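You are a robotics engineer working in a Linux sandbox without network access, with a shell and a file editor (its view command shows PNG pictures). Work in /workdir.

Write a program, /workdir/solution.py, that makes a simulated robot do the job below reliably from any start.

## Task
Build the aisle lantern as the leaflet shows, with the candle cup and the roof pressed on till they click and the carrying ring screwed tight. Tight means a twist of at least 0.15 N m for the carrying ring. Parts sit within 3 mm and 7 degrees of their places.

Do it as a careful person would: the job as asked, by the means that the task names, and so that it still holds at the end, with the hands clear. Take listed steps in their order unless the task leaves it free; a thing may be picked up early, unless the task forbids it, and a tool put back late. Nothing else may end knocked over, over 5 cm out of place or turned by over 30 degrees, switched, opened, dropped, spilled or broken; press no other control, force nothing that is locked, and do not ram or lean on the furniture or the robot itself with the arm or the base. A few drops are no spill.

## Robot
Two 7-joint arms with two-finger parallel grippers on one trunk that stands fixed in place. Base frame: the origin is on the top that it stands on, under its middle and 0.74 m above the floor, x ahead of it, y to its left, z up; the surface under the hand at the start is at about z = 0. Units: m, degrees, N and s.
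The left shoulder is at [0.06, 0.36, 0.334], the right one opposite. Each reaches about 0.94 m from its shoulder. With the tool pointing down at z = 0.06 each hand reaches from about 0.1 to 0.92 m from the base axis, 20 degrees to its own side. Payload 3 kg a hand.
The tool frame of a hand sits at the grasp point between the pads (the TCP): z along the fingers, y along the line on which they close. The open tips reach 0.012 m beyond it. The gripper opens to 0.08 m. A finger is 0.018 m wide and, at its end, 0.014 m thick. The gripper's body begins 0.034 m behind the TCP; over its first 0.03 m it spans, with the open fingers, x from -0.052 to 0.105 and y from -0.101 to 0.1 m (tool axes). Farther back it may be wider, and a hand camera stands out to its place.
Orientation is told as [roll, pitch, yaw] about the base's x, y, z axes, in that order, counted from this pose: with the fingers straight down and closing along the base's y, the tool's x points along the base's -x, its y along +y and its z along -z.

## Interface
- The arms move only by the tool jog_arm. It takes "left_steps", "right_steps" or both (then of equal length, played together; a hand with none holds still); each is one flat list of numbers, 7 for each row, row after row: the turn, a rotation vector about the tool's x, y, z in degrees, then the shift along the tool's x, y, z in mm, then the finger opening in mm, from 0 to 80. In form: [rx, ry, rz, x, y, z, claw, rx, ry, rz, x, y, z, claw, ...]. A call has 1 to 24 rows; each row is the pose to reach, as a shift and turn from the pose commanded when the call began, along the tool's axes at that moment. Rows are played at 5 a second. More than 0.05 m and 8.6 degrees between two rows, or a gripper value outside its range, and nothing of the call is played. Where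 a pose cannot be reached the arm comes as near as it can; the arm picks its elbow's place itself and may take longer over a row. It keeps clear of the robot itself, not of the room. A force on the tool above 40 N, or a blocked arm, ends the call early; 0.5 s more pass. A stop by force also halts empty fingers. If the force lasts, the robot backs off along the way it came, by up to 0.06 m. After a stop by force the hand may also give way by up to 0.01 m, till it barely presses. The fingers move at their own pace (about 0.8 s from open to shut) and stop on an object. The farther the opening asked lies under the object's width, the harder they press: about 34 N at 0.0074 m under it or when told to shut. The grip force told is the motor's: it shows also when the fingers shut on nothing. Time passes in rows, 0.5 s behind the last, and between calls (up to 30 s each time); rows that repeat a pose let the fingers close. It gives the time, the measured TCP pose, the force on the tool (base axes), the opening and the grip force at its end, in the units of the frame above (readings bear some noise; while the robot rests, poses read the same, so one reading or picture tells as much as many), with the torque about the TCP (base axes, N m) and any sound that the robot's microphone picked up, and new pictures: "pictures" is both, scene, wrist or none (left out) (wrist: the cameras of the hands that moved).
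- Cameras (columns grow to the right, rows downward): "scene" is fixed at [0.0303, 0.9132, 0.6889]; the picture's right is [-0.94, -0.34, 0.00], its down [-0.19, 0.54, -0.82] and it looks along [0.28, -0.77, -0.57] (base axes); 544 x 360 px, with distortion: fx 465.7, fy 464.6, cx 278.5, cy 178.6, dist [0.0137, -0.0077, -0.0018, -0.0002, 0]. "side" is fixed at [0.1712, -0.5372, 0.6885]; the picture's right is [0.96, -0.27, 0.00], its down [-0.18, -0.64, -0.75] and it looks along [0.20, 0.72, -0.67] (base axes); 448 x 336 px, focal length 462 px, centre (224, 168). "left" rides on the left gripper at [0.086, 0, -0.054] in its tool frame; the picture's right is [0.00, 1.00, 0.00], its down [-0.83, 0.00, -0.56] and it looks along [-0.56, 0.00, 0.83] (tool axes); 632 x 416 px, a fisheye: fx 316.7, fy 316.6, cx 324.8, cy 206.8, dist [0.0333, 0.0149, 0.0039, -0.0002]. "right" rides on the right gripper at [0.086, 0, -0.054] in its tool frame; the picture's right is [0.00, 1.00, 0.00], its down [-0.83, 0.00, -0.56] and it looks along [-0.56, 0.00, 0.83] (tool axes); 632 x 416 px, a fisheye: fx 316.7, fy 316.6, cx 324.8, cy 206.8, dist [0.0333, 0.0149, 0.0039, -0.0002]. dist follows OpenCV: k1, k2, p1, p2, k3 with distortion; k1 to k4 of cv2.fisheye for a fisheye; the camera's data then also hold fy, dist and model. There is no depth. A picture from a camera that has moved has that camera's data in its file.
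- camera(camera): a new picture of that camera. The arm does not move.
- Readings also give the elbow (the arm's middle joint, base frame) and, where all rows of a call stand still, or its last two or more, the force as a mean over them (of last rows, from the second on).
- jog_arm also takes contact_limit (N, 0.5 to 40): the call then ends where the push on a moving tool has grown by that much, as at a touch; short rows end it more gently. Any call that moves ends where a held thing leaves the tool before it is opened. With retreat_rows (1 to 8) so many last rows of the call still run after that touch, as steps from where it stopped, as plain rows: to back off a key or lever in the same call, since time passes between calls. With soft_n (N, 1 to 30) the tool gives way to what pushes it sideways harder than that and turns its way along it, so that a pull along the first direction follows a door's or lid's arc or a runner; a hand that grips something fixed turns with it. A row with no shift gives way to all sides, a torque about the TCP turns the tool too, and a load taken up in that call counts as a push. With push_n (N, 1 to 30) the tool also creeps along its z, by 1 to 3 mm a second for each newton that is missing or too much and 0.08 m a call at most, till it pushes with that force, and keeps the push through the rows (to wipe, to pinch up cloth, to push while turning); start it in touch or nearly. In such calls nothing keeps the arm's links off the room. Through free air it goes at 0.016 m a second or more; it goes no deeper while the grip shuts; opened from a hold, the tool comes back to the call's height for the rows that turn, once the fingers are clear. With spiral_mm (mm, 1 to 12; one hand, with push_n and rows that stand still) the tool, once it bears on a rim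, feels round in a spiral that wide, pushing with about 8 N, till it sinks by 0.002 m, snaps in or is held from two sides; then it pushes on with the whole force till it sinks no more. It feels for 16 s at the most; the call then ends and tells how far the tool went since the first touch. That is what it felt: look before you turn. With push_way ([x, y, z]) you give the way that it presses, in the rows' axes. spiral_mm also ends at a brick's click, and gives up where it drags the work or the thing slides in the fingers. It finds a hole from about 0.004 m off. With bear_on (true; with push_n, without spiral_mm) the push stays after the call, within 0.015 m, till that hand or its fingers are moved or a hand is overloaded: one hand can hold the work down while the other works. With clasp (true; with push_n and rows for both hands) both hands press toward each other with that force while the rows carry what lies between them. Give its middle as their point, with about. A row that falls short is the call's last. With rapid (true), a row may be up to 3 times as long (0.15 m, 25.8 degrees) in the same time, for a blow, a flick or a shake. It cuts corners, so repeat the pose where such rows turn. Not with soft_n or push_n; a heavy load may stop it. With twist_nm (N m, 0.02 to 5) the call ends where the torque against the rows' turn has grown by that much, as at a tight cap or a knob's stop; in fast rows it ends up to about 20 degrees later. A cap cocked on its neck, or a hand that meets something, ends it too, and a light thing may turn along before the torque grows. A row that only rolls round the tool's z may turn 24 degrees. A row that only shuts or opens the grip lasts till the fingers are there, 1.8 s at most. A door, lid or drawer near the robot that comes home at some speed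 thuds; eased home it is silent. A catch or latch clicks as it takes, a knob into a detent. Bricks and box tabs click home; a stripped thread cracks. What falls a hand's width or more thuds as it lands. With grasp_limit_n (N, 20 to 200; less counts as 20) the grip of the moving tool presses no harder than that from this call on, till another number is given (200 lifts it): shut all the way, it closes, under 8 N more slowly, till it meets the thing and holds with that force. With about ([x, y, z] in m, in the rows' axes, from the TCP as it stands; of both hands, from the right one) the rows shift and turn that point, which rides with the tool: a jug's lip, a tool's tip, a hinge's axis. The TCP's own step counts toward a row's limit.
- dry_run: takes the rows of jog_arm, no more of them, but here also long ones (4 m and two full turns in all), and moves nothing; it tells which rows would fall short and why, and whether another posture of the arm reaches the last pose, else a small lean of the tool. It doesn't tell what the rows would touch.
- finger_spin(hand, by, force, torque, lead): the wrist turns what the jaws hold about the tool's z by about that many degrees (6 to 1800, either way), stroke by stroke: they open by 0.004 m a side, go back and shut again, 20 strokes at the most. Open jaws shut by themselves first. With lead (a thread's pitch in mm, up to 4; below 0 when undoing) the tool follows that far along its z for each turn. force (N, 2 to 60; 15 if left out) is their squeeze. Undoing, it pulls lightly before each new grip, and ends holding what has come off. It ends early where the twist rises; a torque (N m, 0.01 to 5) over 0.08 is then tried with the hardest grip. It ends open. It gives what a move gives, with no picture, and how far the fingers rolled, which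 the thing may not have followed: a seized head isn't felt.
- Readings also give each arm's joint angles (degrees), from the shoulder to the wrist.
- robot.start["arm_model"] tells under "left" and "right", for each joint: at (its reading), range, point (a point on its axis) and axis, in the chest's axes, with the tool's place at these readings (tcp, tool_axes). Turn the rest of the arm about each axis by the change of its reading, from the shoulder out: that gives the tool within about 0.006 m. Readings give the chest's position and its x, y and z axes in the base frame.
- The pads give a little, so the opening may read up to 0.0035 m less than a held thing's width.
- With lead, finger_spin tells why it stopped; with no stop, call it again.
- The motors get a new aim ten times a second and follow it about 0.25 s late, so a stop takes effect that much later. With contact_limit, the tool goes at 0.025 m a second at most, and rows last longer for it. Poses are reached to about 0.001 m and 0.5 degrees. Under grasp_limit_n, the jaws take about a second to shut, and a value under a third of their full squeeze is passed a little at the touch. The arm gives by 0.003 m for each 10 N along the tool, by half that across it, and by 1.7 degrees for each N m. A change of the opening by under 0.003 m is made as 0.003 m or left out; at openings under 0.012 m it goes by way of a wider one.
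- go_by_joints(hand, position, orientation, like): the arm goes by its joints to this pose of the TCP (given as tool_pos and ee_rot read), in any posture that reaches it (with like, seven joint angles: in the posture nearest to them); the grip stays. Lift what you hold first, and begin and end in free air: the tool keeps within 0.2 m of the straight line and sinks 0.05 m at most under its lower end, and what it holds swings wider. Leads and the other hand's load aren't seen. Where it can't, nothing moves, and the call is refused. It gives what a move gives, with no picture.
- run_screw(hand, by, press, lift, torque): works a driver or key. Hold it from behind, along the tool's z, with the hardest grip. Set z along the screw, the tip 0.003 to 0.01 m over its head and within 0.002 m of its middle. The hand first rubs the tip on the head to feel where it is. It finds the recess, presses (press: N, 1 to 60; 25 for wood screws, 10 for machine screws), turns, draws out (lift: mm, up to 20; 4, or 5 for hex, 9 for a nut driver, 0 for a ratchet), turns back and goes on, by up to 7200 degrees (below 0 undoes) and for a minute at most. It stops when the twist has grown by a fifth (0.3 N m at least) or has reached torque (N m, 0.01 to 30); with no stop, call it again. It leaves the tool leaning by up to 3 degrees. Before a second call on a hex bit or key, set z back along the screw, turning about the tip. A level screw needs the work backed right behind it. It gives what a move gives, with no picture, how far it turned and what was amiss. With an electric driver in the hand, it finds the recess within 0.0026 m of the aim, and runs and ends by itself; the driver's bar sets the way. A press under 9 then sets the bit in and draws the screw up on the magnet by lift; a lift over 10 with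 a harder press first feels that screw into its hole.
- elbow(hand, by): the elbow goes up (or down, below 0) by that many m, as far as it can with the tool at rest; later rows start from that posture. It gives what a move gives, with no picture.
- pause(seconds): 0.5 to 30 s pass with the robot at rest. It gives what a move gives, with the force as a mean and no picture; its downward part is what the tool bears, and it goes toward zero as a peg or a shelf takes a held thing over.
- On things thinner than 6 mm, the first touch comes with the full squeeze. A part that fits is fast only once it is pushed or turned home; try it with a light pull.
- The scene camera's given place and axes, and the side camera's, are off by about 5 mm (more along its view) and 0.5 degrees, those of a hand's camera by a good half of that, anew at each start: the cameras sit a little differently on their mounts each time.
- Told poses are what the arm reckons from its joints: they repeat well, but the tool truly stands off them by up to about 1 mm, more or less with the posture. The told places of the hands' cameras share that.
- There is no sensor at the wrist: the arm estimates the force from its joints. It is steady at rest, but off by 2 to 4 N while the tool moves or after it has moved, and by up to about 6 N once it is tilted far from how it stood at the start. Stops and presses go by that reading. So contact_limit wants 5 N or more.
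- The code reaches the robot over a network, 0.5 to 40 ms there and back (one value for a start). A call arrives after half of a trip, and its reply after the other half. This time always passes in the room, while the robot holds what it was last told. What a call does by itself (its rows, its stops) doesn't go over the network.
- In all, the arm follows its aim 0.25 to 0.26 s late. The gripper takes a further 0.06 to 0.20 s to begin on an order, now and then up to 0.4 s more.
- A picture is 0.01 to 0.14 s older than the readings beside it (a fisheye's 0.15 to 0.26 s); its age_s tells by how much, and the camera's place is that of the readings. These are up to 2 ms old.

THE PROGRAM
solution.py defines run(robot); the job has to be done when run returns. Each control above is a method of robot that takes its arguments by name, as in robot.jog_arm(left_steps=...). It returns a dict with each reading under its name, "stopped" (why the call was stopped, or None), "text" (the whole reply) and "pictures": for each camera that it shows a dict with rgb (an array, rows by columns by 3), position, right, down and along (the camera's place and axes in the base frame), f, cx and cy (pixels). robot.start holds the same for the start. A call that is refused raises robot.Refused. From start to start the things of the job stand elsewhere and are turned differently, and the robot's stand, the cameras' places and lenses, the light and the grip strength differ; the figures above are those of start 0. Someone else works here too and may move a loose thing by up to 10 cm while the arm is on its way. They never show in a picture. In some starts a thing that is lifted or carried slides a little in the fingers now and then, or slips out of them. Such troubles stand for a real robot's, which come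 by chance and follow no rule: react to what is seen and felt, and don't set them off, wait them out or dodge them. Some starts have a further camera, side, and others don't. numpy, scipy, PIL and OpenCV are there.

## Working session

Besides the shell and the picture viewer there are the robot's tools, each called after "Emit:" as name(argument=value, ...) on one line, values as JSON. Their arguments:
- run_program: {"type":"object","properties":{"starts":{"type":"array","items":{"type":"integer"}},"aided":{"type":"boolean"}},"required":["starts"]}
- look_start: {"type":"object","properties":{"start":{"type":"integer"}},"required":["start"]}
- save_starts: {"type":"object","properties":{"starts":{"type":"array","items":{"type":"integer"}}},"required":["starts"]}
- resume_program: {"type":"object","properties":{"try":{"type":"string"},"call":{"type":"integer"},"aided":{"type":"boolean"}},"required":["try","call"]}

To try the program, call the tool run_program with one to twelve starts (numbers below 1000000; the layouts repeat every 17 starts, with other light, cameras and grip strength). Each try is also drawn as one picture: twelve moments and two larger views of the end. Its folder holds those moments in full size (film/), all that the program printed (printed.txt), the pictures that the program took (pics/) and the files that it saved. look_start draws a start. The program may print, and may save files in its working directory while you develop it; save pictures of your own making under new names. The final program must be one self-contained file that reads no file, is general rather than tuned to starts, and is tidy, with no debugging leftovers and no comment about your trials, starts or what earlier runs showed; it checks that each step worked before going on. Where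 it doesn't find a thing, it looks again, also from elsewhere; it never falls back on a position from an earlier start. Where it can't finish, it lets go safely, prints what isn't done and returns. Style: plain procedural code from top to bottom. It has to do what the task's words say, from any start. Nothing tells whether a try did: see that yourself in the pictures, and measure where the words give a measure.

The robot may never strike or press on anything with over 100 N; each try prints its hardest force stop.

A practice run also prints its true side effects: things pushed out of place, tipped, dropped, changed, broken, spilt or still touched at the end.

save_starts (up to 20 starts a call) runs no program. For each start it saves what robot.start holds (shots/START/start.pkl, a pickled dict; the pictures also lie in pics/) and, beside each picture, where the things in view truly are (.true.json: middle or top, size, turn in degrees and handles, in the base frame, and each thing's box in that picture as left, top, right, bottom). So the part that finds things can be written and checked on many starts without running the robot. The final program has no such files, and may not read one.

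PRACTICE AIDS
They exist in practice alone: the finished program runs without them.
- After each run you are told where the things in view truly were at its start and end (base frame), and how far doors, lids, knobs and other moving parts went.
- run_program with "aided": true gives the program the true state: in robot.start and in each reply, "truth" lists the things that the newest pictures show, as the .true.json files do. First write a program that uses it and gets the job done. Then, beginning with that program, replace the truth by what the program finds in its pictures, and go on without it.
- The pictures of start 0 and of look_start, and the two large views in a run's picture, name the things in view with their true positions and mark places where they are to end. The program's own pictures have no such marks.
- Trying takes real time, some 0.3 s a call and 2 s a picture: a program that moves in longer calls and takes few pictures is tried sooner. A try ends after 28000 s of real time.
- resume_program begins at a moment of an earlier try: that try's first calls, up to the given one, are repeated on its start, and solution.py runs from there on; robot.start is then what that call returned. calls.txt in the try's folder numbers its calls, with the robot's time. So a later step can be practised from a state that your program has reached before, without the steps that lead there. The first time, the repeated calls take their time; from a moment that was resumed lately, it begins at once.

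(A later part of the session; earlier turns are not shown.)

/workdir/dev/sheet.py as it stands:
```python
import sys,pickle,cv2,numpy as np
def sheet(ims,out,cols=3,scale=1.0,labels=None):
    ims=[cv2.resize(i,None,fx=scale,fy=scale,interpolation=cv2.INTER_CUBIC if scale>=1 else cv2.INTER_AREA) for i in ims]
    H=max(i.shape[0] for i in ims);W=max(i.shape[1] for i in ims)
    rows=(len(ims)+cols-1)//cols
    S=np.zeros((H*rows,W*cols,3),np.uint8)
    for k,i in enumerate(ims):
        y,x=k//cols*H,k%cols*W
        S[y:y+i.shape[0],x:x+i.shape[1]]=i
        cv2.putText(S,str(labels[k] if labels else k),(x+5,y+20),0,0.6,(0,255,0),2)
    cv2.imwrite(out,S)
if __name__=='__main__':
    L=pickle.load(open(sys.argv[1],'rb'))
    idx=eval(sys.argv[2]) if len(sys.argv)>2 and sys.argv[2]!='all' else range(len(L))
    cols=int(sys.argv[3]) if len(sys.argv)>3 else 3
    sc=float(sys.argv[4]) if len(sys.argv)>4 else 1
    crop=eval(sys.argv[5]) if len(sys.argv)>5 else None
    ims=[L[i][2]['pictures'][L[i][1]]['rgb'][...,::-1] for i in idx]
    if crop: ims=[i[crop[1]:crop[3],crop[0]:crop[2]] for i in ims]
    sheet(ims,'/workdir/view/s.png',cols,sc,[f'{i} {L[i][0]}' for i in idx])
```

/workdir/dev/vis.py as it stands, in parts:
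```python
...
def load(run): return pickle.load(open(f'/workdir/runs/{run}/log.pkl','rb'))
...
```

```bash
cd /workdir/dev; cat > calls.py <<'E'
import sys,pickle,numpy as np
S,C=pickle.load(open(f'/workdir/runs/{sys.argv[1]}/state.pkl','rb'))
a,b=int(sys.argv[2]),int(sys.argv[3]); full=len(sys.argv)>4
for i in range(a,min(b,len(C))+1):
    tag,n,k,r=C[i-1]
    if n in('camera',): continue
    h=k.get('hand') or ('left' if 'left_steps' in k else 'right' if 'right_steps' in k else None)
    if h is None: continue
    st=k.get(h+'_steps'); o={x:(np.round(y,2).tolist() if isinstance(y,list) else y) for x,y in k.items() if 'steps' not in x and x not in('hand','position','orientation','like')}
    print(i,tag,n[:3],h[0],f't{r["time_s"]:.1f}',(len(st)//7,np.round(st[-7:],1).tolist()) if st else '',o,r[h+'_tool_pos'],r[h+'_ee_rot'],'F',r[h+'_ft_force'],'T',r[h+'_ft_torque'],'w',r[h+'_grip_width'],[l[:60] for l in r['text'].split('\n') if l.startswith('heard')],(r['stopped'] or '')[:60])
    if full: print(r['text'])
E
python3 calls.py 023_start8 295 363; echo; python3 calls.py 023_start1 308 316
```

```text
297 ins ring jog l t498.6 (2, [0.2, 0.1, 0.1, -0.6, 0.6, 3.4, 0.0]) {'contact_limit': 7} [0.2908, 0.0046, 0.2749] [-0.7, 0.9, -12.3] F [0.5, -0.5, 1.0] T [0.03, 0.04, 0.0] w 0.0053 [] 
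298 ins ring jog l t500.4 (7, [-0.0, 0.0, -0.0, -0.2, 0.1, 9.0, 0.0]) {'contact_limit': 7} [0.2905, 0.0045, 0.2713] [-0.7, 1.0, -12.3] F [1.2, 2.0, 0.8] T [-0.19, 0.32, 0.08] w 0.0053 [] stopped in row 6 (left hand): the force on the tool changed 
299 ins ring jog l t503.2 (5, [0.0, 0.0, 0.0, 0.0, 0.0, 0.0, 0.0]) {'push_n': 10, 'push_way': [-0.02, 0.01, 1.0], 'spiral_mm': 3} [0.2883, 0.0053, 0.2642] [-0.9, 0.6, -12.3] F [-0.1, -0.4, 0.2] T [0.04, 0.13, 0.11] w 0.0053 [] stopped in row 5 (left hand): it sank and bears again, or is
302 screw jog l t506.0 (1, [0.0, 0.0, 0.0, 0.0, 0.0, 0.0, 60.0]) {} [0.2882, 0.0054, 0.2641] [-0.9, 0.6, -12.4] F [0.3, -0.2, -0.4] T [0.06, 0.15, 0.11] w 0.0595 [] 
305 screw jog l t508.5 (2, [-0.9, -0.6, 0.1, -0.4, 0.1, -1.8, 60.0]) {'contact_limit': 8} [0.2889, 0.0055, 0.2662] [0.1, 0.1, -12.3] F [2.3, 0.0, -1.1] T [0.08, 0.31, -0.04] w 0.0595 [] 
306 screw jog l t509.8 (1, [0.0, 0.0, 0.0, 0.0, 0.0, 0.0, 0.0]) {'grasp_limit_n': 200} [0.2889, 0.0052, 0.2661] [0.1, 0.0, -12.3] F [2.1, -1.4, -1.3] T [0.07, 0.32, -0.07] w 0.005 [] 
307 screw jog l t515.5 (24, [0.0, 0.0, 180.0, 0.0, 0.0, 0.0, 0.0]) {'push_n': 12, 'twist_nm': 0.3} [0.288, 0.0053, 0.2652] [0.2, 0.0, 167.6] F [-5.0, 4.0, 11.9] T [-0.08, 0.12, -0.16] w 0.005 [] 
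308 screw jog l t516.4 (2, [-0.0, -0.0, 0.0, -0.0, 0.0, -2.7, 0.0]) {} [0.288, 0.0054, 0.2652] [0.2, 0.1, 167.6] F [-1.3, 2.6, 4.8] T [-0.13, 0.05, -0.17] w 0.005 [] 
309 screw jog l t518.1 (1, [0.0, 0.0, 0.0, 0.0, 0.0, 0.0, 60.0]) {} [0.288, 0.0055, 0.2651] [0.2, 0.1, 167.6] F [0.1, 1.3, -0.2] T [-0.1, -0.03, -0.17] w 0.0598 [] 
310 screw jog l t520.4 (9, [0.0, 0.0, -180.0, 0.0, 0.0, 0.0, 60.0]) {} [0.2883, 0.0055, 0.263] [0.0, 0.1, -12.1] F [-0.8, 0.1, 2.0] T [0.1, -0.06, -0.18] w 0.0598 [] 
313 screw jog l t522.9 (2, [-0.2, 0.1, -0.1, -0.4, 0.1, -0.2, 60.0]) {'contact_limit': 8} [0.2883, 0.0055, 0.263] [0.0, 0.1, -12.3] F [-0.8, 0.0, 2.0] T [0.11, -0.06, -0.18] w 0.0598 [] 
314 screw jog l t524.2 (1, [0.0, 0.0, 0.0, 0.0, 0.0, 0.0, 0.0]) {'grasp_limit_n': 200} [0.2891, 0.0053, 0.2639] [0.0, 0.0, -12.3] F [-0.7, 0.4, 1.5] T [-0.09, -0.02, -0.19] w 0.0053 [] 
315 screw jog l t533.6 (24, [0.0, 0.0, 180.0, 0.0, 0.0, 0.0, 0.0]) {'push_n': 12, 'twist_nm': 0.3} [0.2885, 0.0053, 0.2629] [0.1, 0.2, 167.6] F [-3.3, 5.2, 11.4] T [-0.11, -0.1, 0.02] w 0.0053 ['heard: pop'] 
316 screw jog l t534.5 (2, [-0.0, -0.0, 0.0, 0.0, 0.0, -2.5, 0.0]) {} [0.2885, 0.0053, 0.2629] [0.1, 0.2, 167.6] F [-1.9, 2.4, 4.1] T [-0.13, -0.12, 0.04] w 0.0053 [] 
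317 screw jog l t536.2 (1, [0.0, 0.0, 0.0, 0.0, 0.0, 0.0, 60.0]) {} [0.2884, 0.0053, 0.2629] [0.0, 0.2, 167.6] F [-0.6, 0.4, -0.5] T [-0.11, -0.12, 0.02] w 0.0601 [] 
318 screw jog l t538.5 (9, [0.0, 0.0, -180.0, 0.0, 0.0, 0.0, 60.0]) {} [0.2888, 0.0056, 0.2607] [0.2, 0.0, -12.2] F [-1.0, -1.1, 0.0] T [0.11, -0.03, -0.25] w 0.0601 [] 
321 screw jog l t541.0 (2, [-0.1, 0.2, -0.0, -0.7, -0.0, -1.8, 60.0]) {'contact_limit': 8} [0.2897, 0.0051, 0.262] [0.2, 0.1, -12.4] F [-0.7, -1.0, -0.4] T [0.1, 0.02, -0.23] w 0.0601 [] 
322 screw jog l t542.1 (1, [0.0, 0.0, 0.0, 0.0, 0.0, 0.0, 0.0]) {'grasp_limit_n': 200} [0.2896, 0.0051, 0.2619] [0.2, 0.2, -12.4] F [-0.7, -0.2, -1.7] T [0.03, 0.02, -0.23] w 0.0053 [] 
323 screw jog l t548.9 (24, [0.0, 0.0, 180.0, 0.0, 0.0, 0.0, 0.0]) {'push_n': 12, 'twist_nm': 0.3} [0.2883, 0.0048, 0.2616] [-0.1, 0.1, -132.4] F [-2.3, 2.4, -0.2] T [-0.09, -0.12, 0.13] w 0.0053 ['heard: snap'] stopped in row 17 (left hand): the torque grew by the amount
324 screw jog l t550.2 (1, [0.0, 0.0, 0.0, 0.0, 0.0, 0.0, 60.0]) {} [0.2884, 0.0048, 0.2615] [-0.1, 0.1, -132.8] F [-1.7, 1.2, -2.0] T [-0.03, -0.19, 0.11] w 0.0601 [] 
325 screw jog l t552.5 (9, [0.0, 0.0, -180.0, 0.0, 0.0, 0.0, 60.0]) {} [0.2887, 0.0052, 0.2621] [0.1, -0.1, 47.2] F [-1.0, 0.3, 0.0] T [-0.09, 0.12, -0.15] w 0.0601 [] 
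328 screw jog l t555.0 (2, [0.1, 0.1, 0.6, -0.5, 0.2, -2.7, 60.0]) {'contact_limit': 8} [0.2884, 0.0054, 0.2637] [0.1, -0.1, 46.5] F [-0.9, 1.3, -0.3] T [-0.19, 0.08, -0.14] w 0.0601 [] 
329 screw jog l t556.3 (1, [0.0, 0.0, 0.0, 0.0, 0.0, 0.0, 0.0]) {'grasp_limit_n': 200} [0.2884, 0.0055, 0.2636] [0.1, -0.1, 46.6] F [-0.9, 1.5, -0.3] T [-0.19, 0.08, -0.13] w 0.0053 [] 
330 screw jog l t562.4 (24, [0.0, 0.0, 180.0, 0.0, 0.0, 0.0, 0.0]) {'push_n': 12, 'twist_nm': 0.3} [0.2886, 0.0052, 0.2629] [0.1, -0.2, -133.4] F [-3.9, 8.1, 11.9] T [-0.28, 0.15, -0.19] w 0.0053 [] 
331 screw jog l t563.3 (2, [0.0, 0.0, -0.0, -0.0, 0.0, -2.7, 0.0]) {} [0.2885, 0.0053, 0.2629] [0.0, -0.1, -133.4] F [-2.6, 5.6, 6.7] T [-0.26, 0.15, -0.17] w 0.0053 [] 
332 screw jog l t565.0 (1, [0.0, 0.0, 0.0, 0.0, 0.0, 0.0, 60.0]) {} [0.2885, 0.0053, 0.2628] [0.0, -0.1, -133.4] F [-0.3, 2.3, -0.5] T [-0.16, 0.13, -0.19] w 0.0605 [] 
333 screw jog l t567.3 (9, [0.0, 0.0, -180.0, 0.0, 0.0, 0.0, 60.0]) {} [0.2887, 0.0054, 0.2608] [-0.1, 0.0, 46.8] F [0.3, -0.7, -0.8] T [0.1, 0.02, -0.19] w 0.0605 [] 
336 screw jog l t569.8 (2, [0.0, -0.1, -0.1, 0.1, -0.1, -0.8, 60.0]) {'contact_limit': 8} [0.2887, 0.0053, 0.2607] [-0.1, 0.0, 46.7] F [0.2, -0.7, -0.8] T [0.1, 0.01, -0.17] w 0.0605 [] 
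337 screw jog l t571.1 (1, [0.0, 0.0, 0.0, 0.0, 0.0, 0.0, 0.0]) {'grasp_limit_n': 200} [0.2886, 0.0054, 0.2607] [-0.1, 0.0, 46.7] F [-0.3, -0.3, -1.0] T [0.12, 0.01, -0.17] w 0.0053 [] 
338 screw jog l t574.8 (24, [0.0, 0.0, 180.0, 0.0, 0.0, 0.0, 0.0]) {'push_n': 12, 'twist_nm': 0.3} [0.2886, 0.0051, 0.2603] [-0.1, -0.1, -39.7] F [-0.3, 1.3, -0.4] T [-0.02, -0.09, 0.08] w 0.0053 [] stopped in row 12 (left hand): the torque grew by the amount
339 screw jog l t575.9 (1, [0.0, 0.0, 0.0, 0.0, 0.0, 0.0, 60.0]) {} [0.2887, 0.005, 0.2603] [-0.1, -0.1, -39.7] F [-0.3, 1.2, -0.4] T [-0.05, -0.12, 0.07] w 0.0595 [] 
342 screw jog l t578.4 (2, [-0.1, 0.1, -0.0, 0.1, 0.2, -3.1, 60.0]) {'contact_limit': 8} [0.2888, 0.005, 0.2634] [-0.1, -0.1, -39.7] F [0.1, 2.0, -0.7] T [-0.09, -0.06, 0.01] w 0.0595 [] 
343 screw jog l t579.7 (1, [0.0, 0.0, 0.0, 0.0, 0.0, 0.0, 0.0]) {'grasp_limit_n': 200} [0.2888, 0.0051, 0.2633] [-0.1, -0.1, -39.7] F [0.1, 2.1, -0.6] T [-0.1, -0.08, 0.02] w 0.005 [] 
344 screw jog l t585.0 (24, [0.0, 0.0, 180.0, 0.0, 0.0, 0.0, 0.0]) {'push_n': 12, 'twist_nm': 0.3} [0.2884, 0.0053, 0.2627] [0.2, 0.0, 140.6] F [-3.1, 3.8, 12.4] T [0.15, 0.12, -0.05] w 0.005 [] 
345 screw jog l t585.9 (2, [-0.0, 0.0, -0.0, -0.0, 0.0, -2.8, 0.0]) {} [0.2883, 0.0053, 0.2627] [0.2, 0.0, 140.7] F [-1.6, 1.5, 5.4] T [0.07, 0.07, -0.06] w 0.005 [] 
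346 screw jog l t587.6 (1, [0.0, 0.0, 0.0, 0.0, 0.0, 0.0, 60.0]) {} [0.2883, 0.0053, 0.2626] [0.2, 0.0, 140.7] F [-0.4, -0.8, 0.4] T [0.06, 0.05, -0.05] w 0.0601 [] 
347 screw jog l t590.0 (9, [0.0, 0.0, -180.0, 0.0, 0.0, 0.0, 60.0]) {} [0.2888, 0.0053, 0.2608] [0.1, 0.2, -39.5] F [-0.3, 1.2, 1.0] T [-0.06, -0.01, -0.02] w 0.0601 [] 
350 screw jog l t592.3 (2, [-0.2, 0.0, 0.4, -0.4, 0.3, -0.1, 60.0]) {'contact_limit': 8} [0.2897, 0.0057, 0.2609] [0.1, 0.2, -40.2] F [-0.6, 1.5, 0.3] T [-0.06, -0.03, -0.01] w 0.0601 [] 
351 screw jog l t593.6 (1, [0.0, 0.0, 0.0, 0.0, 0.0, 0.0, 0.0]) {'grasp_limit_n': 200} [0.2891, 0.0049, 0.2609] [0.1, 0.2, -40.3] F [-1.5, -1.2, 0.3] T [0.01, 0.04, 0.0] w 0.0053 [] 
352 screw jog l t599.4 (24, [0.0, 0.0, 180.0, 0.0, 0.0, 0.0, 0.0]) {'push_n': 12, 'twist_nm': 0.3} [0.2884, 0.0052, 0.2599] [-0.1, 0.2, 148.9] F [-3.3, 0.8, 2.1] T [0.21, -0.23, -0.11] w 0.0053 [] stopped in row 24 (left hand): the torque grew by the amount
353 screw jog l t600.7 (1, [0.0, 0.0, 0.0, 0.0, 0.0, 0.0, 60.0]) {} [0.2885, 0.0052, 0.2599] [-0.1, 0.2, 148.9] F [-1.8, 0.4, 2.0] T [0.19, -0.19, -0.03] w 0.0601 [] 
354 screw jog l t603.0 (9, [0.0, 0.0, -180.0, 0.0, 0.0, 0.0, 60.0]) {} [0.2882, 0.0051, 0.2597] [0.1, -0.4, -30.7] F [0.1, 0.9, 0.4] T [-0.17, 0.17, 0.03] w 0.0601 [] 
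357 screw jog l t605.4 (2, [0.1, 0.2, -0.2, -0.7, 0.1, -2.3, 60.0]) {'contact_limit': 8} [0.2892, 0.0055, 0.2624] [-0.3, -0.1, -31.0] F [-0.4, 1.1, -0.9] T [-0.18, 0.15, -0.01] w 0.0601 [] 
358 screw jog l t606.7 (1, [0.0, 0.0, 0.0, 0.0, 0.0, 0.0, 0.0]) {'grasp_limit_n': 200} [0.289, 0.0051, 0.2624] [-0.3, -0.1, -31.0] F [-1.4, -0.6, -0.8] T [-0.22, 0.15, -0.02] w 0.005 [] 
359 screw jog l t607.5 (24, [0.0, 0.0, 180.0, 0.0, 0.0, 0.0, 0.0]) {'push_n': 12, 'twist_nm': 0.3} [0.289, 0.0051, 0.2623] [-0.3, -0.2, -33.2] F [-2.4, 1.0, 0.2] T [0.0, 0.0, -0.34] w 0.005 [] stopped in row 2 (left hand): the torque grew by the amount 
362  jog l t610.9 (1, [0.0, 0.0, 0.0, 0.0, 0.0, 0.0, 60.0]) {} [0.289, 0.0051, 0.2623] [-0.3, -0.3, -33.3] F [-1.5, 0.7, -0.1] T [0.01, 0.04, -0.13] w 0.0605 [] 
363  jog l t612.6 (6, [0.0, 0.0, -0.0, -0.3, -0.5, -97.7, 60.0]) {} [0.2887, 0.0053, 0.3602] [-0.3, -0.3, -33.3] F [1.0, 1.2, -0.3] T [-0.3, 0.22, -0.13] w 0.0605 [] 

308 take ring jog l t536.3 (4, [0.0, 0.0, -0.7, 0.6, 0.3, 101.7, 44.0]) {'contact_limit': 10} [0.4769, -0.0474, 0.0537] [-0.2, 0.0, -69.6] F [-1.7, 0.3, 3.4] T [-0.23, -0.04, 0.09] w 0.0441 [] 
311 take ring jog l t540.4 (2, [0.0, -0.0, -2.5, -0.6, -0.1, 38.3, 44.0]) {'contact_limit': 8} [0.4786, -0.0486, 0.0174] [0.0, -0.2, -66.7] F [-2.5, 1.4, 1.1] T [-0.16, -0.1, -0.02] w 0.0441 [] 
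312 take ring jog l t541.6 (1, [0.0, 0.0, 0.0, 0.0, 0.0, 0.0, 0.0]) {'grasp_limit_n': 200} [0.4788, -0.0487, 0.0175] [0.2, -0.3, -66.6] F [-1.8, 2.3, 1.1] T [-0.25, -0.03, 0.06] w 0.0254 [] 
313  jog l t543.9 (9, [-0.0, -0.0, -0.0, -0.0, -0.0, -140.0, 0.0]) {} [0.4769, -0.0475, 0.1552] [0.1, 0.0, -66.6] F [-1.9, 0.0, -0.7] T [-0.14, -0.09, -0.19] w 0.0254 ['heard: pop'] 
316 put ring go_ l t548.2  {} [0.5245, -0.0698, 0.1594] [0.0, 0.9, -20.4] F [-3.5, 1.9, 0.0] T [-0.22, -0.2, -0.11] w 0.0254 [] 
```

View /workdir/runs/023_start8/film.png

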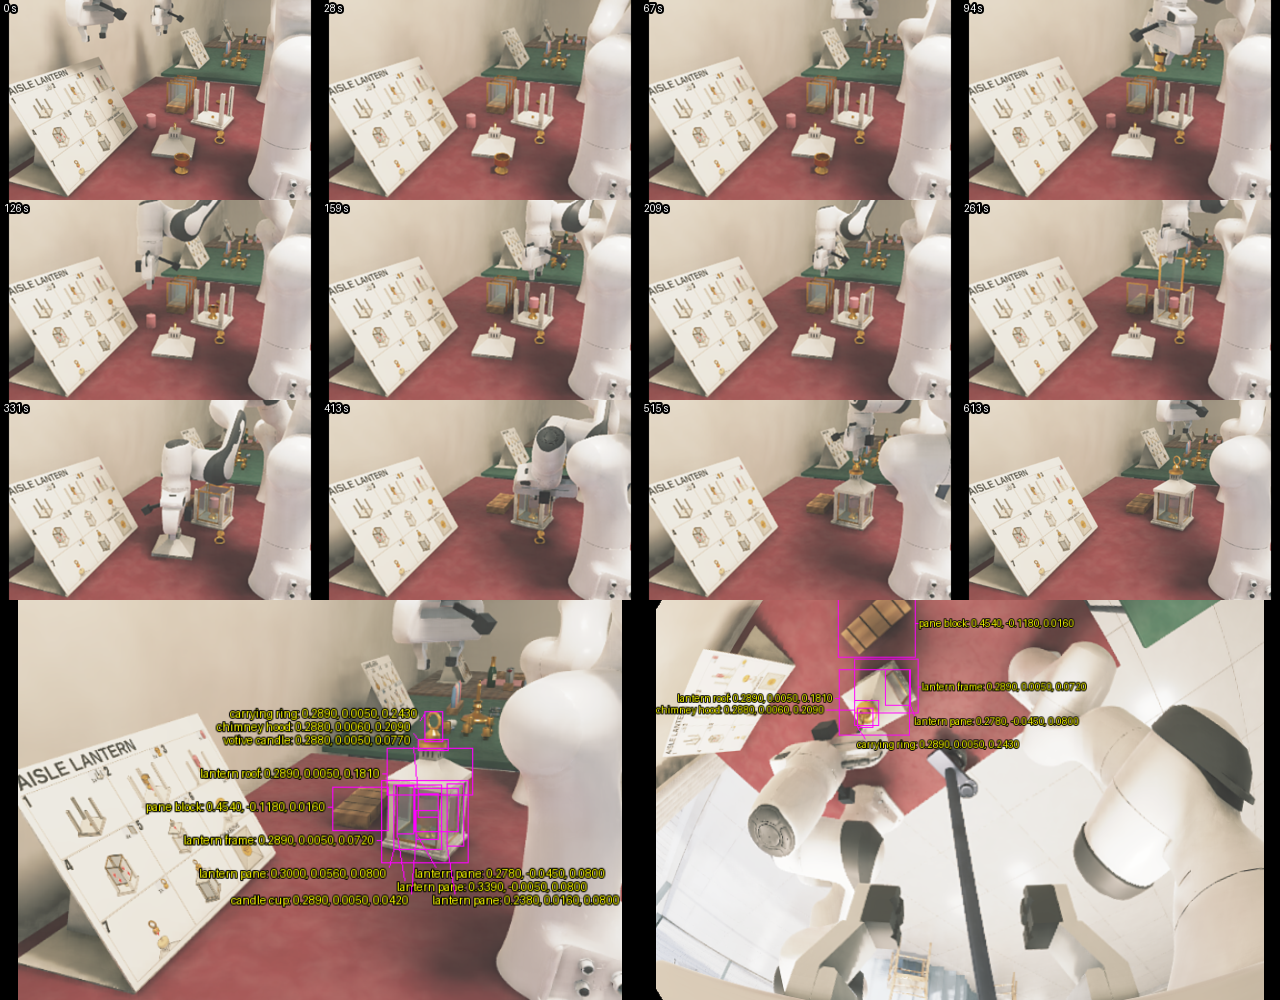

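```bash
cd /workdir/dev; cat > heard.py <<'E'
import sys,pickle,glob
for f in sorted(glob.glob('/workdir/runs/'+(sys.argv[1] if len(sys.argv)>1 else '*')+'*/state.pkl')):
    S,C=pickle.load(open(f,'rb')); out=[]
    for i,(tag,n,k,r) in enumerate(C):
        for l in r['text'].split('\n'):
            if l.startswith('heard'): out.append(f'{i+1}:{tag}:{n[:3]}{"P" if "push_n" in k else ""}:{l[7:]}')
    print(f.split('/')[3],round(C[-1][3].get('time_s',0)),out)
E
python3 heard.py; python3 calls.py 023_start8 315 315 full | tail -25; ls ../runs/023_start8; grep -rh "heard" ../runs/0[01]*/printed.txt | cut -c1-150 | sort | uniq -c | sort -rn | head -20
```

```text
021_start8 371 ['63:ins cup:jog:snap']
022_start1 0 ['63:cup:jogP:snap', '281:roof:jogP:snap', '334:hood:jog:thud']
022_start13 570 ['134:cup:jogP:snap']
022_start7 0 ['64:cup:jogP:snap']
022_start8 631 ['60:ins cup:jog:snap', '263:roof:jogP:snap']
023_start1 560 ['57:cup:jogP:snap', '208:roof:jogP:snap', '313::jog:pop']
023_start13 252 ['70:cup:jogP:snap']
023_start7 202 ['54:cup:jogP:snap']
023_start8 613 ['58:cup:jogP:snap', '203:roof:jogP:snap', '315:screw:jogP:pop', '323:screw:jogP:snap']
315 screw jog l t533.6 (24, [0.0, 0.0, 180.0, 0.0, 0.0, 0.0, 0.0]) {'push_n': 12, 'twist_nm': 0.3} [0.2885, 0.0053, 0.2629] [0.1, 0.2, 167.6] F [-3.3, 5.2, 11.4] T [-0.11, -0.1, 0.02] w 0.0053 ['heard: pop'] 
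time_s: 533.6
left_tool_pos: [0.2885, 0.0053, 0.2629]
left_ee_rot: [0.1, 0.2, 167.6]
left_ft_force: [-3.3, 5.2, 11.4]
left_ft_torque: [-0.11, -0.1, 0.02]
left_grip_width: 0.0053
left_grasp_force: 44.0
left_joint angles: [68.9, -16.7, -11.7, 147.5, -4.5, 48.8, -131.8]
left_elbow: [0.0709, 0.3781, 0.6599]
right_tool_pos: [0.239, -0.2568, 0.8272]
right_ee_rot: [-0.1, -0.1, 140.7]
right_ft_force: [0.6, 0.2, 0.2]
right_ft_torque: [0.01, 0.09, 0.06]
right_grip_width: 0.0434
right_grasp_force: 0.0
right_joint angles: [28.6, -15.2, 0.5, 45.3, 0.6, 149.8, -111.0]
right_elbow: [0.0569, -0.3611, 0.6611]
left joints allow a turn about the tool's z of: [80.0, -260.0]
chest position: [-0.0, -0.0001, 0.3339]
chest axes: [[1.0, 0.0, 0.0001], [0.0, 1.0, 0.0], [-0.0001, 0.0, 1.0]]
heard: pop
calls.txt
film
film.png
log.pkl
pics
printed.txt
solution.py
state.pkl
trace.txt
      1 touch t 29.9 pos [0.2149, 0.0134, 0.0555] rot [-0.1, 0.0, 88.0] F [0.2, 2.7, -4.8] T [-0.21, 0.04, 0.11] w 0.045 g 29.7 stop stopped in row 6 (right h
      1 push t 21.9 pos [0.2152, 0.0118, 0.1985] rot [0.0, -0.3, -92.1] F [-4.3, 7.8, 25.1] T [-0.08, 0.01, 0.02] w 0.0356 g 29.8 stop  | heard: snap
      1 push 25 t 185.9 pos [0.2147, 0.0116, 0.1979] rot [0.3, -0.2, -92.0] F [-6.8, 10.9, 24.2] T [-0.02, -0.37, 0.06] w 0.036 g 29.9 stop  | heard: snap
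      1 move right [0.215 0.013 0.04 ] err 0.0155 stopped stopped in row 6 (right hand): the force on the tool changed by as much as was asked; the commanded 
```

```bash
cd /workdir/dev; cat > tr.py <<'E'
import sys,pickle
L=pickle.load(open(f'/workdir/runs/{sys.argv[1]}/log.pkl','rb'))
names=sys.argv[3].split(',')
for i in eval(sys.argv[2]):
    print(i,L[i][0],L[i][2].get('time_s'),[(t['name'].split()[-1],t['centre'],t['yaw'],t['tilt']) for t in L[i][2]['truth'] if any(n in t['name'] for n in names)])
E
python3 tr.py 023_start8 "range(58,70)" roof,ring,hood,cup,frame; python3 tr.py 023_start8 "range(40,47)" roof,cup; python3 tr.py 023_start1 "range(46,63)" roof,ring,cup,frame; python3 -c "
import pickle
L=pickle.load(open('/workdir/runs/023_start8/log.pkl','rb')); print(L[63][2]['truth'][:2])"
```

```text
58 ins ring 492.4 [('frame', [0.288, 0.005, 0.072], -102.0, 0), ('hood', [0.288, 0.006, 0.209], -78.0, 0), ('cup', [0.288, 0.005, 0.042], -47.0, 0), ('roof', [0.288, 0.005, 0.181], -102.0, 0), ('ring', [0.289, 0.006, 0.328], 168.0, 1)]
59 ins ring 497.2 [('frame', [0.288, 0.005, 0.072], -102.0, 0), ('hood', [0.288, 0.006, 0.209], -78.0, 0), ('cup', [0.288, 0.005, 0.042], -47.0, 0), ('roof', [0.288, 0.005, 0.181], -102.0, 0), ('ring', [0.289, 0.005, 0.26], 168.0, 2)]
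60 ins ring 504.2 [('frame', [0.288, 0.005, 0.072], -102.0, 0), ('hood', [0.288, 0.006, 0.209], -78.0, 0), ('cup', [0.288, 0.005, 0.042], -47.0, 0), ('roof', [0.288, 0.005, 0.181], -102.0, 0), ('ring', [0.288, 0.005, 0.246], 168.0, 0)]
61 screw 507.1 [('frame', [0.288, 0.005, 0.072], -102.0, 0), ('hood', [0.288, 0.006, 0.209], -78.0, 0), ('cup', [0.288, 0.005, 0.042], -47.0, 0), ('roof', [0.288, 0.005, 0.181], -102.0, 0), ('ring', [0.288, 0.005, 0.246], 168.0, 0)]
62 screw 521.4 [('frame', [0.288, 0.005, 0.072], -102.0, 0), ('hood', [0.288, 0.006, 0.209], -78.0, 0), ('cup', [0.288, 0.005, 0.042], -47.0, 0), ('roof', [0.288, 0.005, 0.181], -102.0, 0), ('ring', [0.288, 0.005, 0.246], -12.0, 0)]
63 screw 539.5 [('frame', [0.289, 0.005, 0.072], -102.0, 0), ('hood', [0.288, 0.006, 0.209], -79.0, 0), ('cup', [0.289, 0.005, 0.042], -47.0, 0), ('roof', [0.289, 0.005, 0.181], -102.0, 0), ('ring', [0.289, 0.005, 0.245], 168.0, 0)]
64 screw 553.5 [('frame', [0.289, 0.005, 0.072], -102.0, 0), ('hood', [0.288, 0.006, 0.209], -79.0, 0), ('cup', [0.289, 0.005, 0.042], -47.0, 0), ('roof', [0.289, 0.005, 0.181], -102.0, 0), ('ring', [0.289, 0.005, 0.245], 47.0, 0)]
65 screw 568.3 [('frame', [0.289, 0.005, 0.072], -102.0, 0), ('hood', [0.288, 0.006, 0.209], -79.0, 0), ('cup', [0.289, 0.005, 0.042], -47.0, 0), ('roof', [0.289, 0.005, 0.181], -102.0, 0), ('ring', [0.289, 0.005, 0.244], -133.0, 0)]
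66 screw 576.9 [('frame', [0.289, 0.005, 0.072], -102.0, 0), ('hood', [0.288, 0.006, 0.209], -79.0, 0), ('cup', [0.289, 0.005, 0.042], -47.0, 0), ('roof', [0.289, 0.005, 0.181], -102.0, 0), ('ring', [0.289, 0.005, 0.244], 140.0, 0)]
67 screw 591.0 [('frame', [0.289, 0.005, 0.072], -102.0, 0), ('hood', [0.288, 0.006, 0.209], -79.0, 0), ('cup', [0.289, 0.005, 0.042], -47.0, 0), ('roof', [0.289, 0.005, 0.181], -102.0, 0), ('ring', [0.289, 0.005, 0.243], -39.0, 0)]
68 screw 604.0 [('frame', [0.289, 0.005, 0.072], -102.0, 0), ('hood', [0.288, 0.006, 0.209], -79.0, 0), ('cup', [0.289, 0.005, 0.042], -47.0, 0), ('roof', [0.289, 0.005, 0.181], -102.0, 0), ('ring', [0.289, 0.005, 0.243], 149.0, 0)]
69  608.5 [('frame', [0.289, 0.005, 0.072], -102.0, 0), ('hood', [0.288, 0.006, 0.209], -79.0, 0), ('cup', [0.289, 0.005, 0.042], -47.0, 0), ('roof', [0.289, 0.005, 0.181], -102.0, 0), ('ring', [0.289, 0.005, 0.243], 146.0, 0)]
40 ins roof 338.8 [('cup', [0.288, 0.005, 0.042], -47.0, 0), ('roof', [0.288, 0.005, 0.261], -102.0, 0)]
41 ins roof 343.6 [('cup', [0.288, 0.005, 0.042], -47.0, 0), ('roof', [0.289, 0.005, 0.196], -102.0, 0)]
42 ins roof 348.8 [('cup', [0.288, 0.005, 0.042], -47.0, 0), ('roof', [0.289, 0.006, 0.182], -102.0, 0)]
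43 take hood 366.9 [('cup', [0.288, 0.005, 0.042], -47.0, 0), ('roof', [0.288, 0.005, 0.181], -102.0, 0)]
44 take hood 373.5 [('cup', [0.288, 0.005, 0.042], -47.0, 0), ('roof', [0.288, 0.005, 0.181], -102.0, 0)]
45 ins hood 383.2 [('cup', [0.288, 0.005, 0.042], -47.0, 0), ('roof', [0.288, 0.005, 0.181], -102.0, 0)]
46 ins hood 387.5 [('cup', [0.288, 0.005, 0.042], -47.0, 0), ('roof', [0.288, 0.005, 0.181], -102.0, 0)]
46 ins hood 394.2 [('frame', [0.324, 0.023, 0.072], 5.0, 0), ('cup', [0.324, 0.023, 0.042], 108.0, 0), ('roof', [0.324, 0.023, 0.181], -175.0, 0), ('ring', [0.49, -0.063, 0.01], 41.0, 107)]
47 ins hood 400.4 [('frame', [0.324, 0.023, 0.072], 5.0, 0), ('cup', [0.324, 0.023, 0.042], 108.0, 0), ('roof', [0.324, 0.023, 0.181], -175.0, 0), ('ring', [0.49, -0.063, 0.01], 41.0, 107)]
48 take ring 408.7 [('frame', [0.324, 0.023, 0.072], 5.0, 0), ('cup', [0.324, 0.023, 0.042], 108.0, 0), ('roof', [0.324, 0.023, 0.181], -175.0, 0), ('ring', [0.49, -0.063, 0.01], 41.0, 107)]
49 take ring 427.3 [('frame', [0.324, 0.023, 0.072], 5.0, 0), ('cup', [0.324, 0.023, 0.042], 108.0, 0), ('roof', [0.324, 0.023, 0.181], -175.0, 0), ('ring', [0.49, -0.063, 0.01], 41.0, 107)]
50 take ring 434.4 [('frame', [0.324, 0.023, 0.072], 5.0, 0), ('cup', [0.324, 0.023, 0.042], 108.0, 0), ('roof', [0.324, 0.023, 0.181], -175.0, 0), ('ring', [0.49, -0.063, 0.01], 41.0, 107)]
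51 take ring 456.5 [('frame', [0.324, 0.023, 0.072], 5.0, 0), ('cup', [0.324, 0.023, 0.042], 108.0, 0), ('roof', [0.324, 0.023, 0.181], -175.0, 0), ('ring', [0.49, -0.062, 0.011], 36.0, 101)]
52 take ring 463.5 [('frame', [0.324, 0.023, 0.072], 5.0, 0), ('cup', [0.324, 0.023, 0.042], 108.0, 0), ('roof', [0.324, 0.023, 0.181], -175.0, 0), ('ring', [0.49, -0.062, 0.011], 36.0, 101)]
53 take ring 473.3 [('frame', [0.324, 0.023, 0.072], 5.0, 0), ('cup', [0.324, 0.023, 0.042], 108.0, 0), ('roof', [0.324, 0.023, 0.181], -175.0, 0), ('ring', [0.49, -0.062, 0.011], 36.0, 101)]
54 take ring 489.2 [('frame', [0.324, 0.023, 0.072], 5.0, 0), ('cup', [0.324, 0.023, 0.042], 108.0, 0), ('roof', [0.324, 0.023, 0.181], -175.0, 0), ('ring', [0.49, -0.062, 0.011], 36.0, 101)]
55 take ring 496.1 [('frame', [0.324, 0.023, 0.072], 5.0, 0), ('cup', [0.324, 0.023, 0.042], 108.0, 0), ('roof', [0.324, 0.023, 0.181], -175.0, 0), ('ring', [0.49, -0.062, 0.011], 36.0, 101)]
56 take ring 504.2 [('frame', [0.324, 0.023, 0.072], 5.0, 0), ('cup', [0.324, 0.023, 0.042], 108.0, 0), ('roof', [0.324, 0.023, 0.181], -175.0, 0), ('ring', [0.49, -0.062, 0.011], 36.0, 101)]
57 take ring 517.0 [('frame', [0.324, 0.023, 0.072], 5.0, 0), ('cup', [0.324, 0.023, 0.042], 108.0, 0), ('roof', [0.324, 0.023, 0.181], -175.0, 0), ('ring', [0.49, -0.062, 0.011], 36.0, 101)]
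58 take ring 523.6 [('frame', [0.324, 0.023, 0.072], 5.0, 0), ('cup', [0.324, 0.023, 0.042], 108.0, 0), ('roof', [0.324, 0.023, 0.181], -175.0, 0), ('ring', [0.49, -0.062, 0.011], 36.0, 101)]
59 take ring 530.5 [('frame', [0.324, 0.023, 0.072], 5.0, 0), ('cup', [0.324, 0.023, 0.042], 108.0, 0), ('roof', [0.324, 0.023, 0.181], -175.0, 0), ('ring', [0.49, -0.062, 0.011], 36.0, 101)]
60 take ring 537.3 [('frame', [0.324, 0.023, 0.072], 5.0, 0), ('cup', [0.324, 0.023, 0.042], 108.0, 0), ('roof', [0.324, 0.023, 0.181], -175.0, 0), ('ring', [0.49, -0.062, 0.011], 36.0, 101)]
61 put ring 544.9 [('frame', [0.324, 0.023, 0.072], 5.0, 0), ('cup', [0.324, 0.023, 0.042], 108.0, 0), ('roof', [0.323, 0.024, 0.181], -175.0, 0), ('ring', [0.485, -0.066, 0.149], 19.0, 99)]
62 put ring 549.2 [('frame', [0.324, 0.023, 0.072], 5.0, 0), ('cup', [0.324, 0.023, 0.042], 108.0, 0), ('roof', [0.323, 0.024, 0.181], -175.0, 0), ('ring', [0.543, -0.076, 0.153], 65.0, 100)]
[{'name': 'lantern frame', 'centre': [0.289, 0.005, 0.072], 'size': [0.134, 0.134, 0.143], 'yaw': -102.0, 'tilt': 0, 'foot_top_z': [0.0, 0.143]}, {'name': 'votive candle', 'centre': [0.288, 0.005, 0.077], 'size': [0.036, 0.036, 0.052], 'yaw': 158.0, 'tilt': 0, 'foot_top_z': [0.051, 0.103]}]
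```

```bash
cd /workdir/dev; python3 sheet.py ../runs/023_start1/log.pkl "[48,49,50,52,55,58,59,60,61]" 3 0.7; head -75 ../runs/023_start1/trace.txt | tail -22 | cut -c1-200
```

```text
  #40 look r frame moved 1.7 err(1.1,0.6,-0.5;0) | roof err(0.8,0.7,0.9;0)
  #41 look r frame moved 0.7 err(0.7,0.6,-0.5;-0) | roof err(-0.1,0.4,0.8;0)
roof down 0.0023 [-0.5, 0.6, -1.5] False
  #42 look r frame moved 0.9 err(1.2,0.6,-0.5;0) | roof err(0.9,-0.2,0.5;0)
roof seated [0.3 0.2 2.5] [ 0.1 -0.1 -0.2]
  [208 t358 roof] ['heard: snap']
pressed 28 True 0.1357 [-7.8, -7.3, 25.6]
  #43 look l hood moved 1.1 err(-0.7,-0.8,0.0;0)
  #44 look l hood moved 0.1 err(-0.8,-0.7,0.0;0)
take hood left cost 0.6 lean 0 -> True 0.053 t 383.5
  #45 look l roof moved 1.9 err(-0.1,-0.2,0.0;0) | hood err(-0.0,-0.8,-0.2;0)
  #46 look l roof moved 0.5 err(0.0,-0.6,0.0;0) | hood err(-0.6,-0.4,-0.1;0)
hood down 0.0001 [-0.6, 1.4, 5.3] False
  #47 look l roof moved 0.3 err(-0.0,-0.3,0.0;0) | hood err(-0.4,-0.8,0.1;0)
hood seated [ 0.5 -0.4  0.1] [-0.2 -0.2 -0.2]
  #48 look l ring moved 26.7 err(3.1,0.9,-1.7;0)
take ring left cost 1.6 lean 0 -> False 0.0441 t 408.7
  #49 look r ring moved 3.4 err(0.7,-0.9,-1.7;0)
  #50 look r ring moved 1.3 err(1.9,-1.5,-1.7;0)
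grasp found 0.0302
take ring right cost 3.5 lean 20 -> False 0.0441 t 442.7
  #51 look l ring moved 3.3 err(-0.2,-3.2,0.1;0)
```

View /workdir/view/s.png

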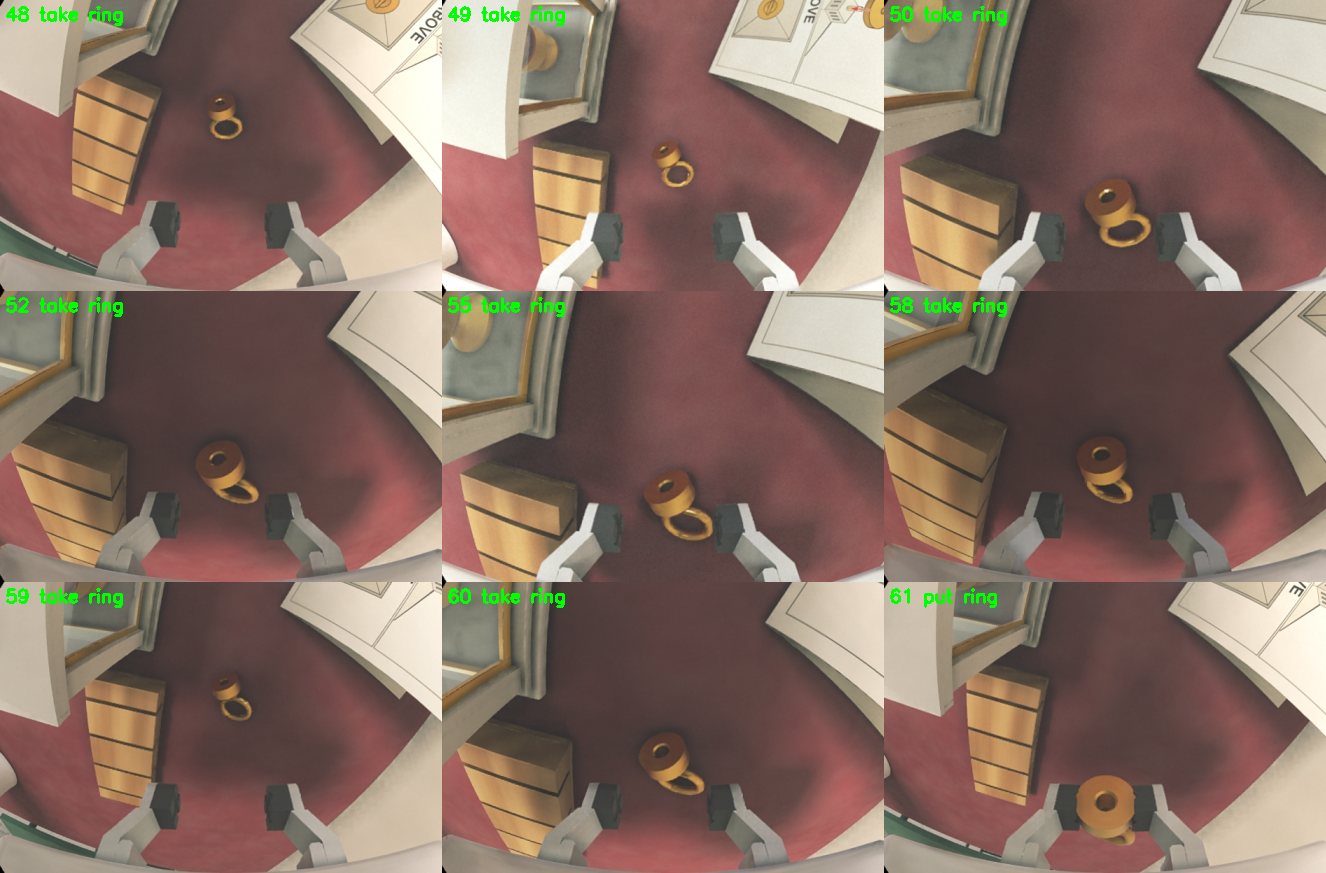

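```bash
cd /workdir/dev; python3 calls.py 023_start7 112 117; python3 calls.py 023_start7 117 117 full | tail -8; python3 calls.py 023_start13 76 99; python3 - <<'E'
import pickle
S,C=pickle.load(open('/workdir/runs/023_start13/state.pkl','rb'))
for i in range(76,99):
    r=C[i-1][3]
    if 'left_joint angles' in r: print(i,r['left_joint angles'],C[i-1][2].get('like') and [round(a) for a in C[i-1][2]['like']])
print(C[86][3]['text'])
E
```

```text
112 take pane 2 jog l t196.1 (4, [-0.0, -0.0, -0.2, -0.4, -0.1, 106.0, 22.0]) {'contact_limit': 10} [0.3846, -0.099, 0.1555] [0.0, 0.0, 4.0] F [-1.5, -1.0, -0.7] T [-0.05, 0.04, 0.16] w 0.0216 [] 
115 take pane 2 jog l t199.6 (2, [0.0, -0.0, 0.0, 0.4, -0.1, 34.0, 22.0]) {'contact_limit': 8} [0.3845, -0.0993, 0.1218] [-0.1, 0.0, 4.0] F [-2.5, 0.4, -0.2] T [-0.19, -0.09, 0.03] w 0.0216 [] 
116 take pane 2 jog l t200.4 (1, [0.0, 0.0, 0.0, 0.0, 0.0, 0.0, 0.0]) {'grasp_limit_n': 200} [0.3845, -0.0993, 0.1219] [0.0, 0.0, 4.0] F [-2.5, 0.3, -0.1] T [-0.19, -0.08, 0.01] w 0.0026 [] 
117 pane 2 jog l t202.1 (9, [-0.0, -0.0, -0.0, -0.0, 0.0, -140.0, 0.0]) {} [0.3843, -0.0986, 0.2303] [-0.1, 0.0, 4.0] F [-1.6, -0.5, -1.5] T [0.08, -0.06, -0.28] w 0.0 [] stopped in row 7 (left hand): the held thing left the tool; 
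right_grip_width: 0.0619
right_grasp_force: 0.2
right_joint angles: [56.6, -15.0, 1.7, 44.9, 0.8, 149.9, 55.7]
right_elbow: [0.057, -0.3599, 0.6612]
left joints allow a turn about the tool's z of: [270.0, -60.0]
chest position: [0.0, 0.0001, 0.3339]
chest axes: [[1.0, 0.0, 0.0], [0.0, 1.0, 0.0], [0.0, 0.0, 1.0]]
stopped in row 7 (left hand): the held thing left the tool; the commanded pose is now the measured one
76 take candle go_ r t138.5  {} [0.151, -0.0759, 0.7625] [0.2, -0.2, 60.2] F [0.9, -2.1, -0.1] T [0.32, 0.08, 0.06] w 0.062 [] 
77 take candle go_ r t139.9  {} [0.1133, -0.161, 0.8276] [-0.1, -0.1, 63.0] F [-0.6, -0.1, -0.1] T [0.13, -0.07, 0.0] w 0.062 [] 
78 take candle go_ l t147.3  {} [0.3306, 0.4856, 0.7621] [-0.1, -0.2, -134.8] F [-1.0, -1.8, -1.5] T [0.11, -0.12, 0.01] w 0.0541 [] 
79 take candle go_ l t149.1  {} [0.4611, 0.6086, 0.4271] [-25.8, -17.6, -131.1] F [-1.2, -1.1, -1.8] T [0.08, -0.05, -0.13] w 0.0541 [] 
80 take candle go_ l t151.3  {} [0.395, 0.5672, 0.1795] [-14.1, -27.5, -154.6] F [0.3, -2.2, -0.8] T [0.19, -0.02, -0.1] w 0.0541 [] 
81 take candle go_ l t153.3  {} [0.3571, 0.4316, 0.176] [0.1, 0.1, 180.0] F [-0.9, -0.8, -2.6] T [0.18, -0.12, -0.02] w 0.0541 [] 
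84 take candle jog l t159.7 (4, [-0.0, -0.0, -0.0, 0.7, 1.2, 101.8, 54.0]) {'contact_limit': 10} [0.3579, 0.4299, 0.0737] [-0.1, -0.2, -179.9] F [-1.1, -0.9, -2.4] T [0.01, -0.17, 0.06] w 0.0541 [] 
87 take candle jog l t161.8 (2, [-0.0, -0.0, 0.0, 0.2, 0.2, 38.2, 54.0]) {'contact_limit': 8} [0.3578, 0.4299, 0.0736] [-0.1, -0.2, -180.0] F [-0.8, -0.4, -1.9] T [0.04, -0.08, 0.08] w 0.0541 [] stopped in row 1 (left hand): the arm was blocked (arm near 
88 take candle jog l t164.0 (7, [-0.0, -0.0, 0.0, -0.4, -0.2, -102.4, 54.0]) {} [0.3577, 0.43, 0.1762] [-0.1, -0.1, -179.9] F [-1.5, -2.8, -0.7] T [0.22, -0.1, -0.11] w 0.0541 [] 
89 take candle jog l t165.2 (1, [0.0, 0.0, 0.0, 0.0, 0.0, 0.0, 54.0]) {} [0.3577, 0.4298, 0.176] [-0.1, -0.2, -180.0] F [-1.5, -2.7, -0.7] T [0.22, -0.1, -0.12] w 0.0541 [] 
90 take candle go_ l t166.0  {} [0.3578, 0.4297, 0.1761] [-0.1, -0.2, -180.0] F [-1.4, -2.9, -0.6] T [0.27, -0.12, -0.15] w 0.0541 [] 
93 take candle jog l t172.5 (4, [-0.0, -0.0, -0.0, -0.1, 0.2, 101.8, 54.0]) {'contact_limit': 10} [0.358, 0.4293, 0.074] [0.0, -0.1, -179.9] F [-1.2, -0.2, -0.6] T [0.07, -0.23, 0.04] w 0.0541 [] 
96 take candle jog l t174.5 (2, [-0.0, -0.0, -0.0, 0.1, -0.2, 38.2, 54.0]) {'contact_limit': 8} [0.3579, 0.4294, 0.074] [0.0, -0.1, -179.9] F [-0.6, 0.1, -1.1] T [0.08, -0.04, -0.12] w 0.0541 [] stopped in row 1 (left hand): the arm was blocked (arm near 
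97 take candle jog l t176.6 (7, [-0.0, 0.0, -0.0, -0.2, 0.0, -102.0, 54.0]) {} [0.3577, 0.4298, 0.1764] [0.0, -0.1, -179.9] F [-1.1, -2.0, -1.1] T [0.24, -0.06, -0.09] w 0.0541 [] 
98 take candle jog l t177.8 (1, [0.0, 0.0, 0.0, 0.0, 0.0, 0.0, 54.0]) {} [0.3578, 0.4297, 0.1762] [0.0, -0.1, -179.9] F [-1.2, -2.0, -1.2] T [0.24, -0.05, -0.08] w 0.0541 [] 
99 take candle go_ l t178.6  {} [0.3578, 0.4297, 0.1762] [0.0, -0.1, -180.0] F [-1.2, -1.9, -1.0] T [0.18, -0.03, -0.17] w 0.0541 [] 
76 [11.3, -15.2, 1.8, 45.2, 1.0, 149.9, 88.7] [72, -20, 0, 70, 0, 130, 12]
77 [11.2, -15.2, 1.8, 45.2, 1.0, 149.9, 88.6] [75, -15, 0, 45, 0, 150, 12]
78 [-21.7, -20.0, -1.8, 69.9, -0.8, 130.2, -158.7] [-25, -20, 0, 70, 0, 130, -160]
79 [-52.3, 0.5, 28.3, 102.7, -16.8, 103.0, -159.0] [-63, 0, 39, 103, -17, 103, -159]
80 [-105.0, 20.3, 80.5, 135.8, -32.7, 75.0, -159.7] [-105, 21, 81, 136, -33, 75, -159]
81 [-143.7, 44.5, 118.0, 168.2, -52.8, 50.8, -157.2] [-147, 41, 122, 169, -49, 48, -160]
82 [-143.6, 44.5, 118.0, 168.2, -52.7, 50.8, -157.2] None
84 [-100.2, 5.0, 78.0, 170.5, -30.5, 10.0, -172.1] None
85 [-100.3, 5.0, 78.1, 170.5, -30.5, 10.0, -172.0] None
87 [-99.8, 4.6, 78.1, 170.6, -28.6, 9.7, -173.4] None
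88 [-144.2, 43.3, 119.2, 168.3, -51.6, 50.1, -157.5] None
89 [-144.2, 43.3, 119.2, 168.3, -51.6, 50.0, -157.5] None
90 [-143.5, 44.0, 118.5, 168.2, -52.3, 50.7, -157.0] [-147, 41, 122, 169, -49, 48, -160]
91 [-143.6, 44.0, 118.5, 168.2, -52.3, 50.6, -157.0] None
93 [-101.5, 5.7, 78.7, 170.3, -32.8, 10.3, -170.5] None
94 [-101.6, 5.6, 78.7, 170.3, -32.8, 10.4, -170.4] None
96 [-101.3, 5.3, 78.9, 170.4, -31.2, 10.1, -171.6] None
97 [-144.1, 43.6, 119.1, 168.3, -51.7, 50.2, -157.4] None
98 [-144.0, 43.6, 119.1, 168.3, -51.7, 50.2, -157.4] None
time_s: 161.8
left_tool_pos: [0.3578, 0.4299, 0.0736]
left_ee_rot: [-0.1, -0.2, -180.0]
left_ft_force: [-0.8, -0.4, -1.9]
left_ft_torque: [0.04, -0.08, 0.08]
left_grip_width: 0.0541
left_grasp_force: 0.0
left_joint angles: [-99.8, 4.6, 78.1, 170.6, -28.6, 9.7, -173.4]
left_elbow: [0.132, 0.415, 0.6482]
right_tool_pos: [0.1135, -0.1606, 0.8273]
right_ee_rot: [-0.1, 0.0, 63.0]
right_ft_force: [-0.1, -1.4, -1.2]
right_ft_torque: [0.11, -0.06, -0.01]
right_grip_width: 0.062
right_grasp_force: 0.1
right_joint angles: [68.3, -15.1, 3.4, 45.1, 1.5, 150.0, 9.9]
right_elbow: [0.0548, -0.361, 0.6612]
left joints allow a turn about the tool's z of: [0.0, -310.0]
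chest position: [0.0, -0.0001, 0.334]
chest axes: [[1.0, 0.0, 0.0], [0.0, 1.0, 0.0], [0.0, 0.0, 1.0]]
stops so far: 1
stopped in row 1 (left hand): the arm was blocked (arm near the robot's body); the commanded pose is now the measured one
```

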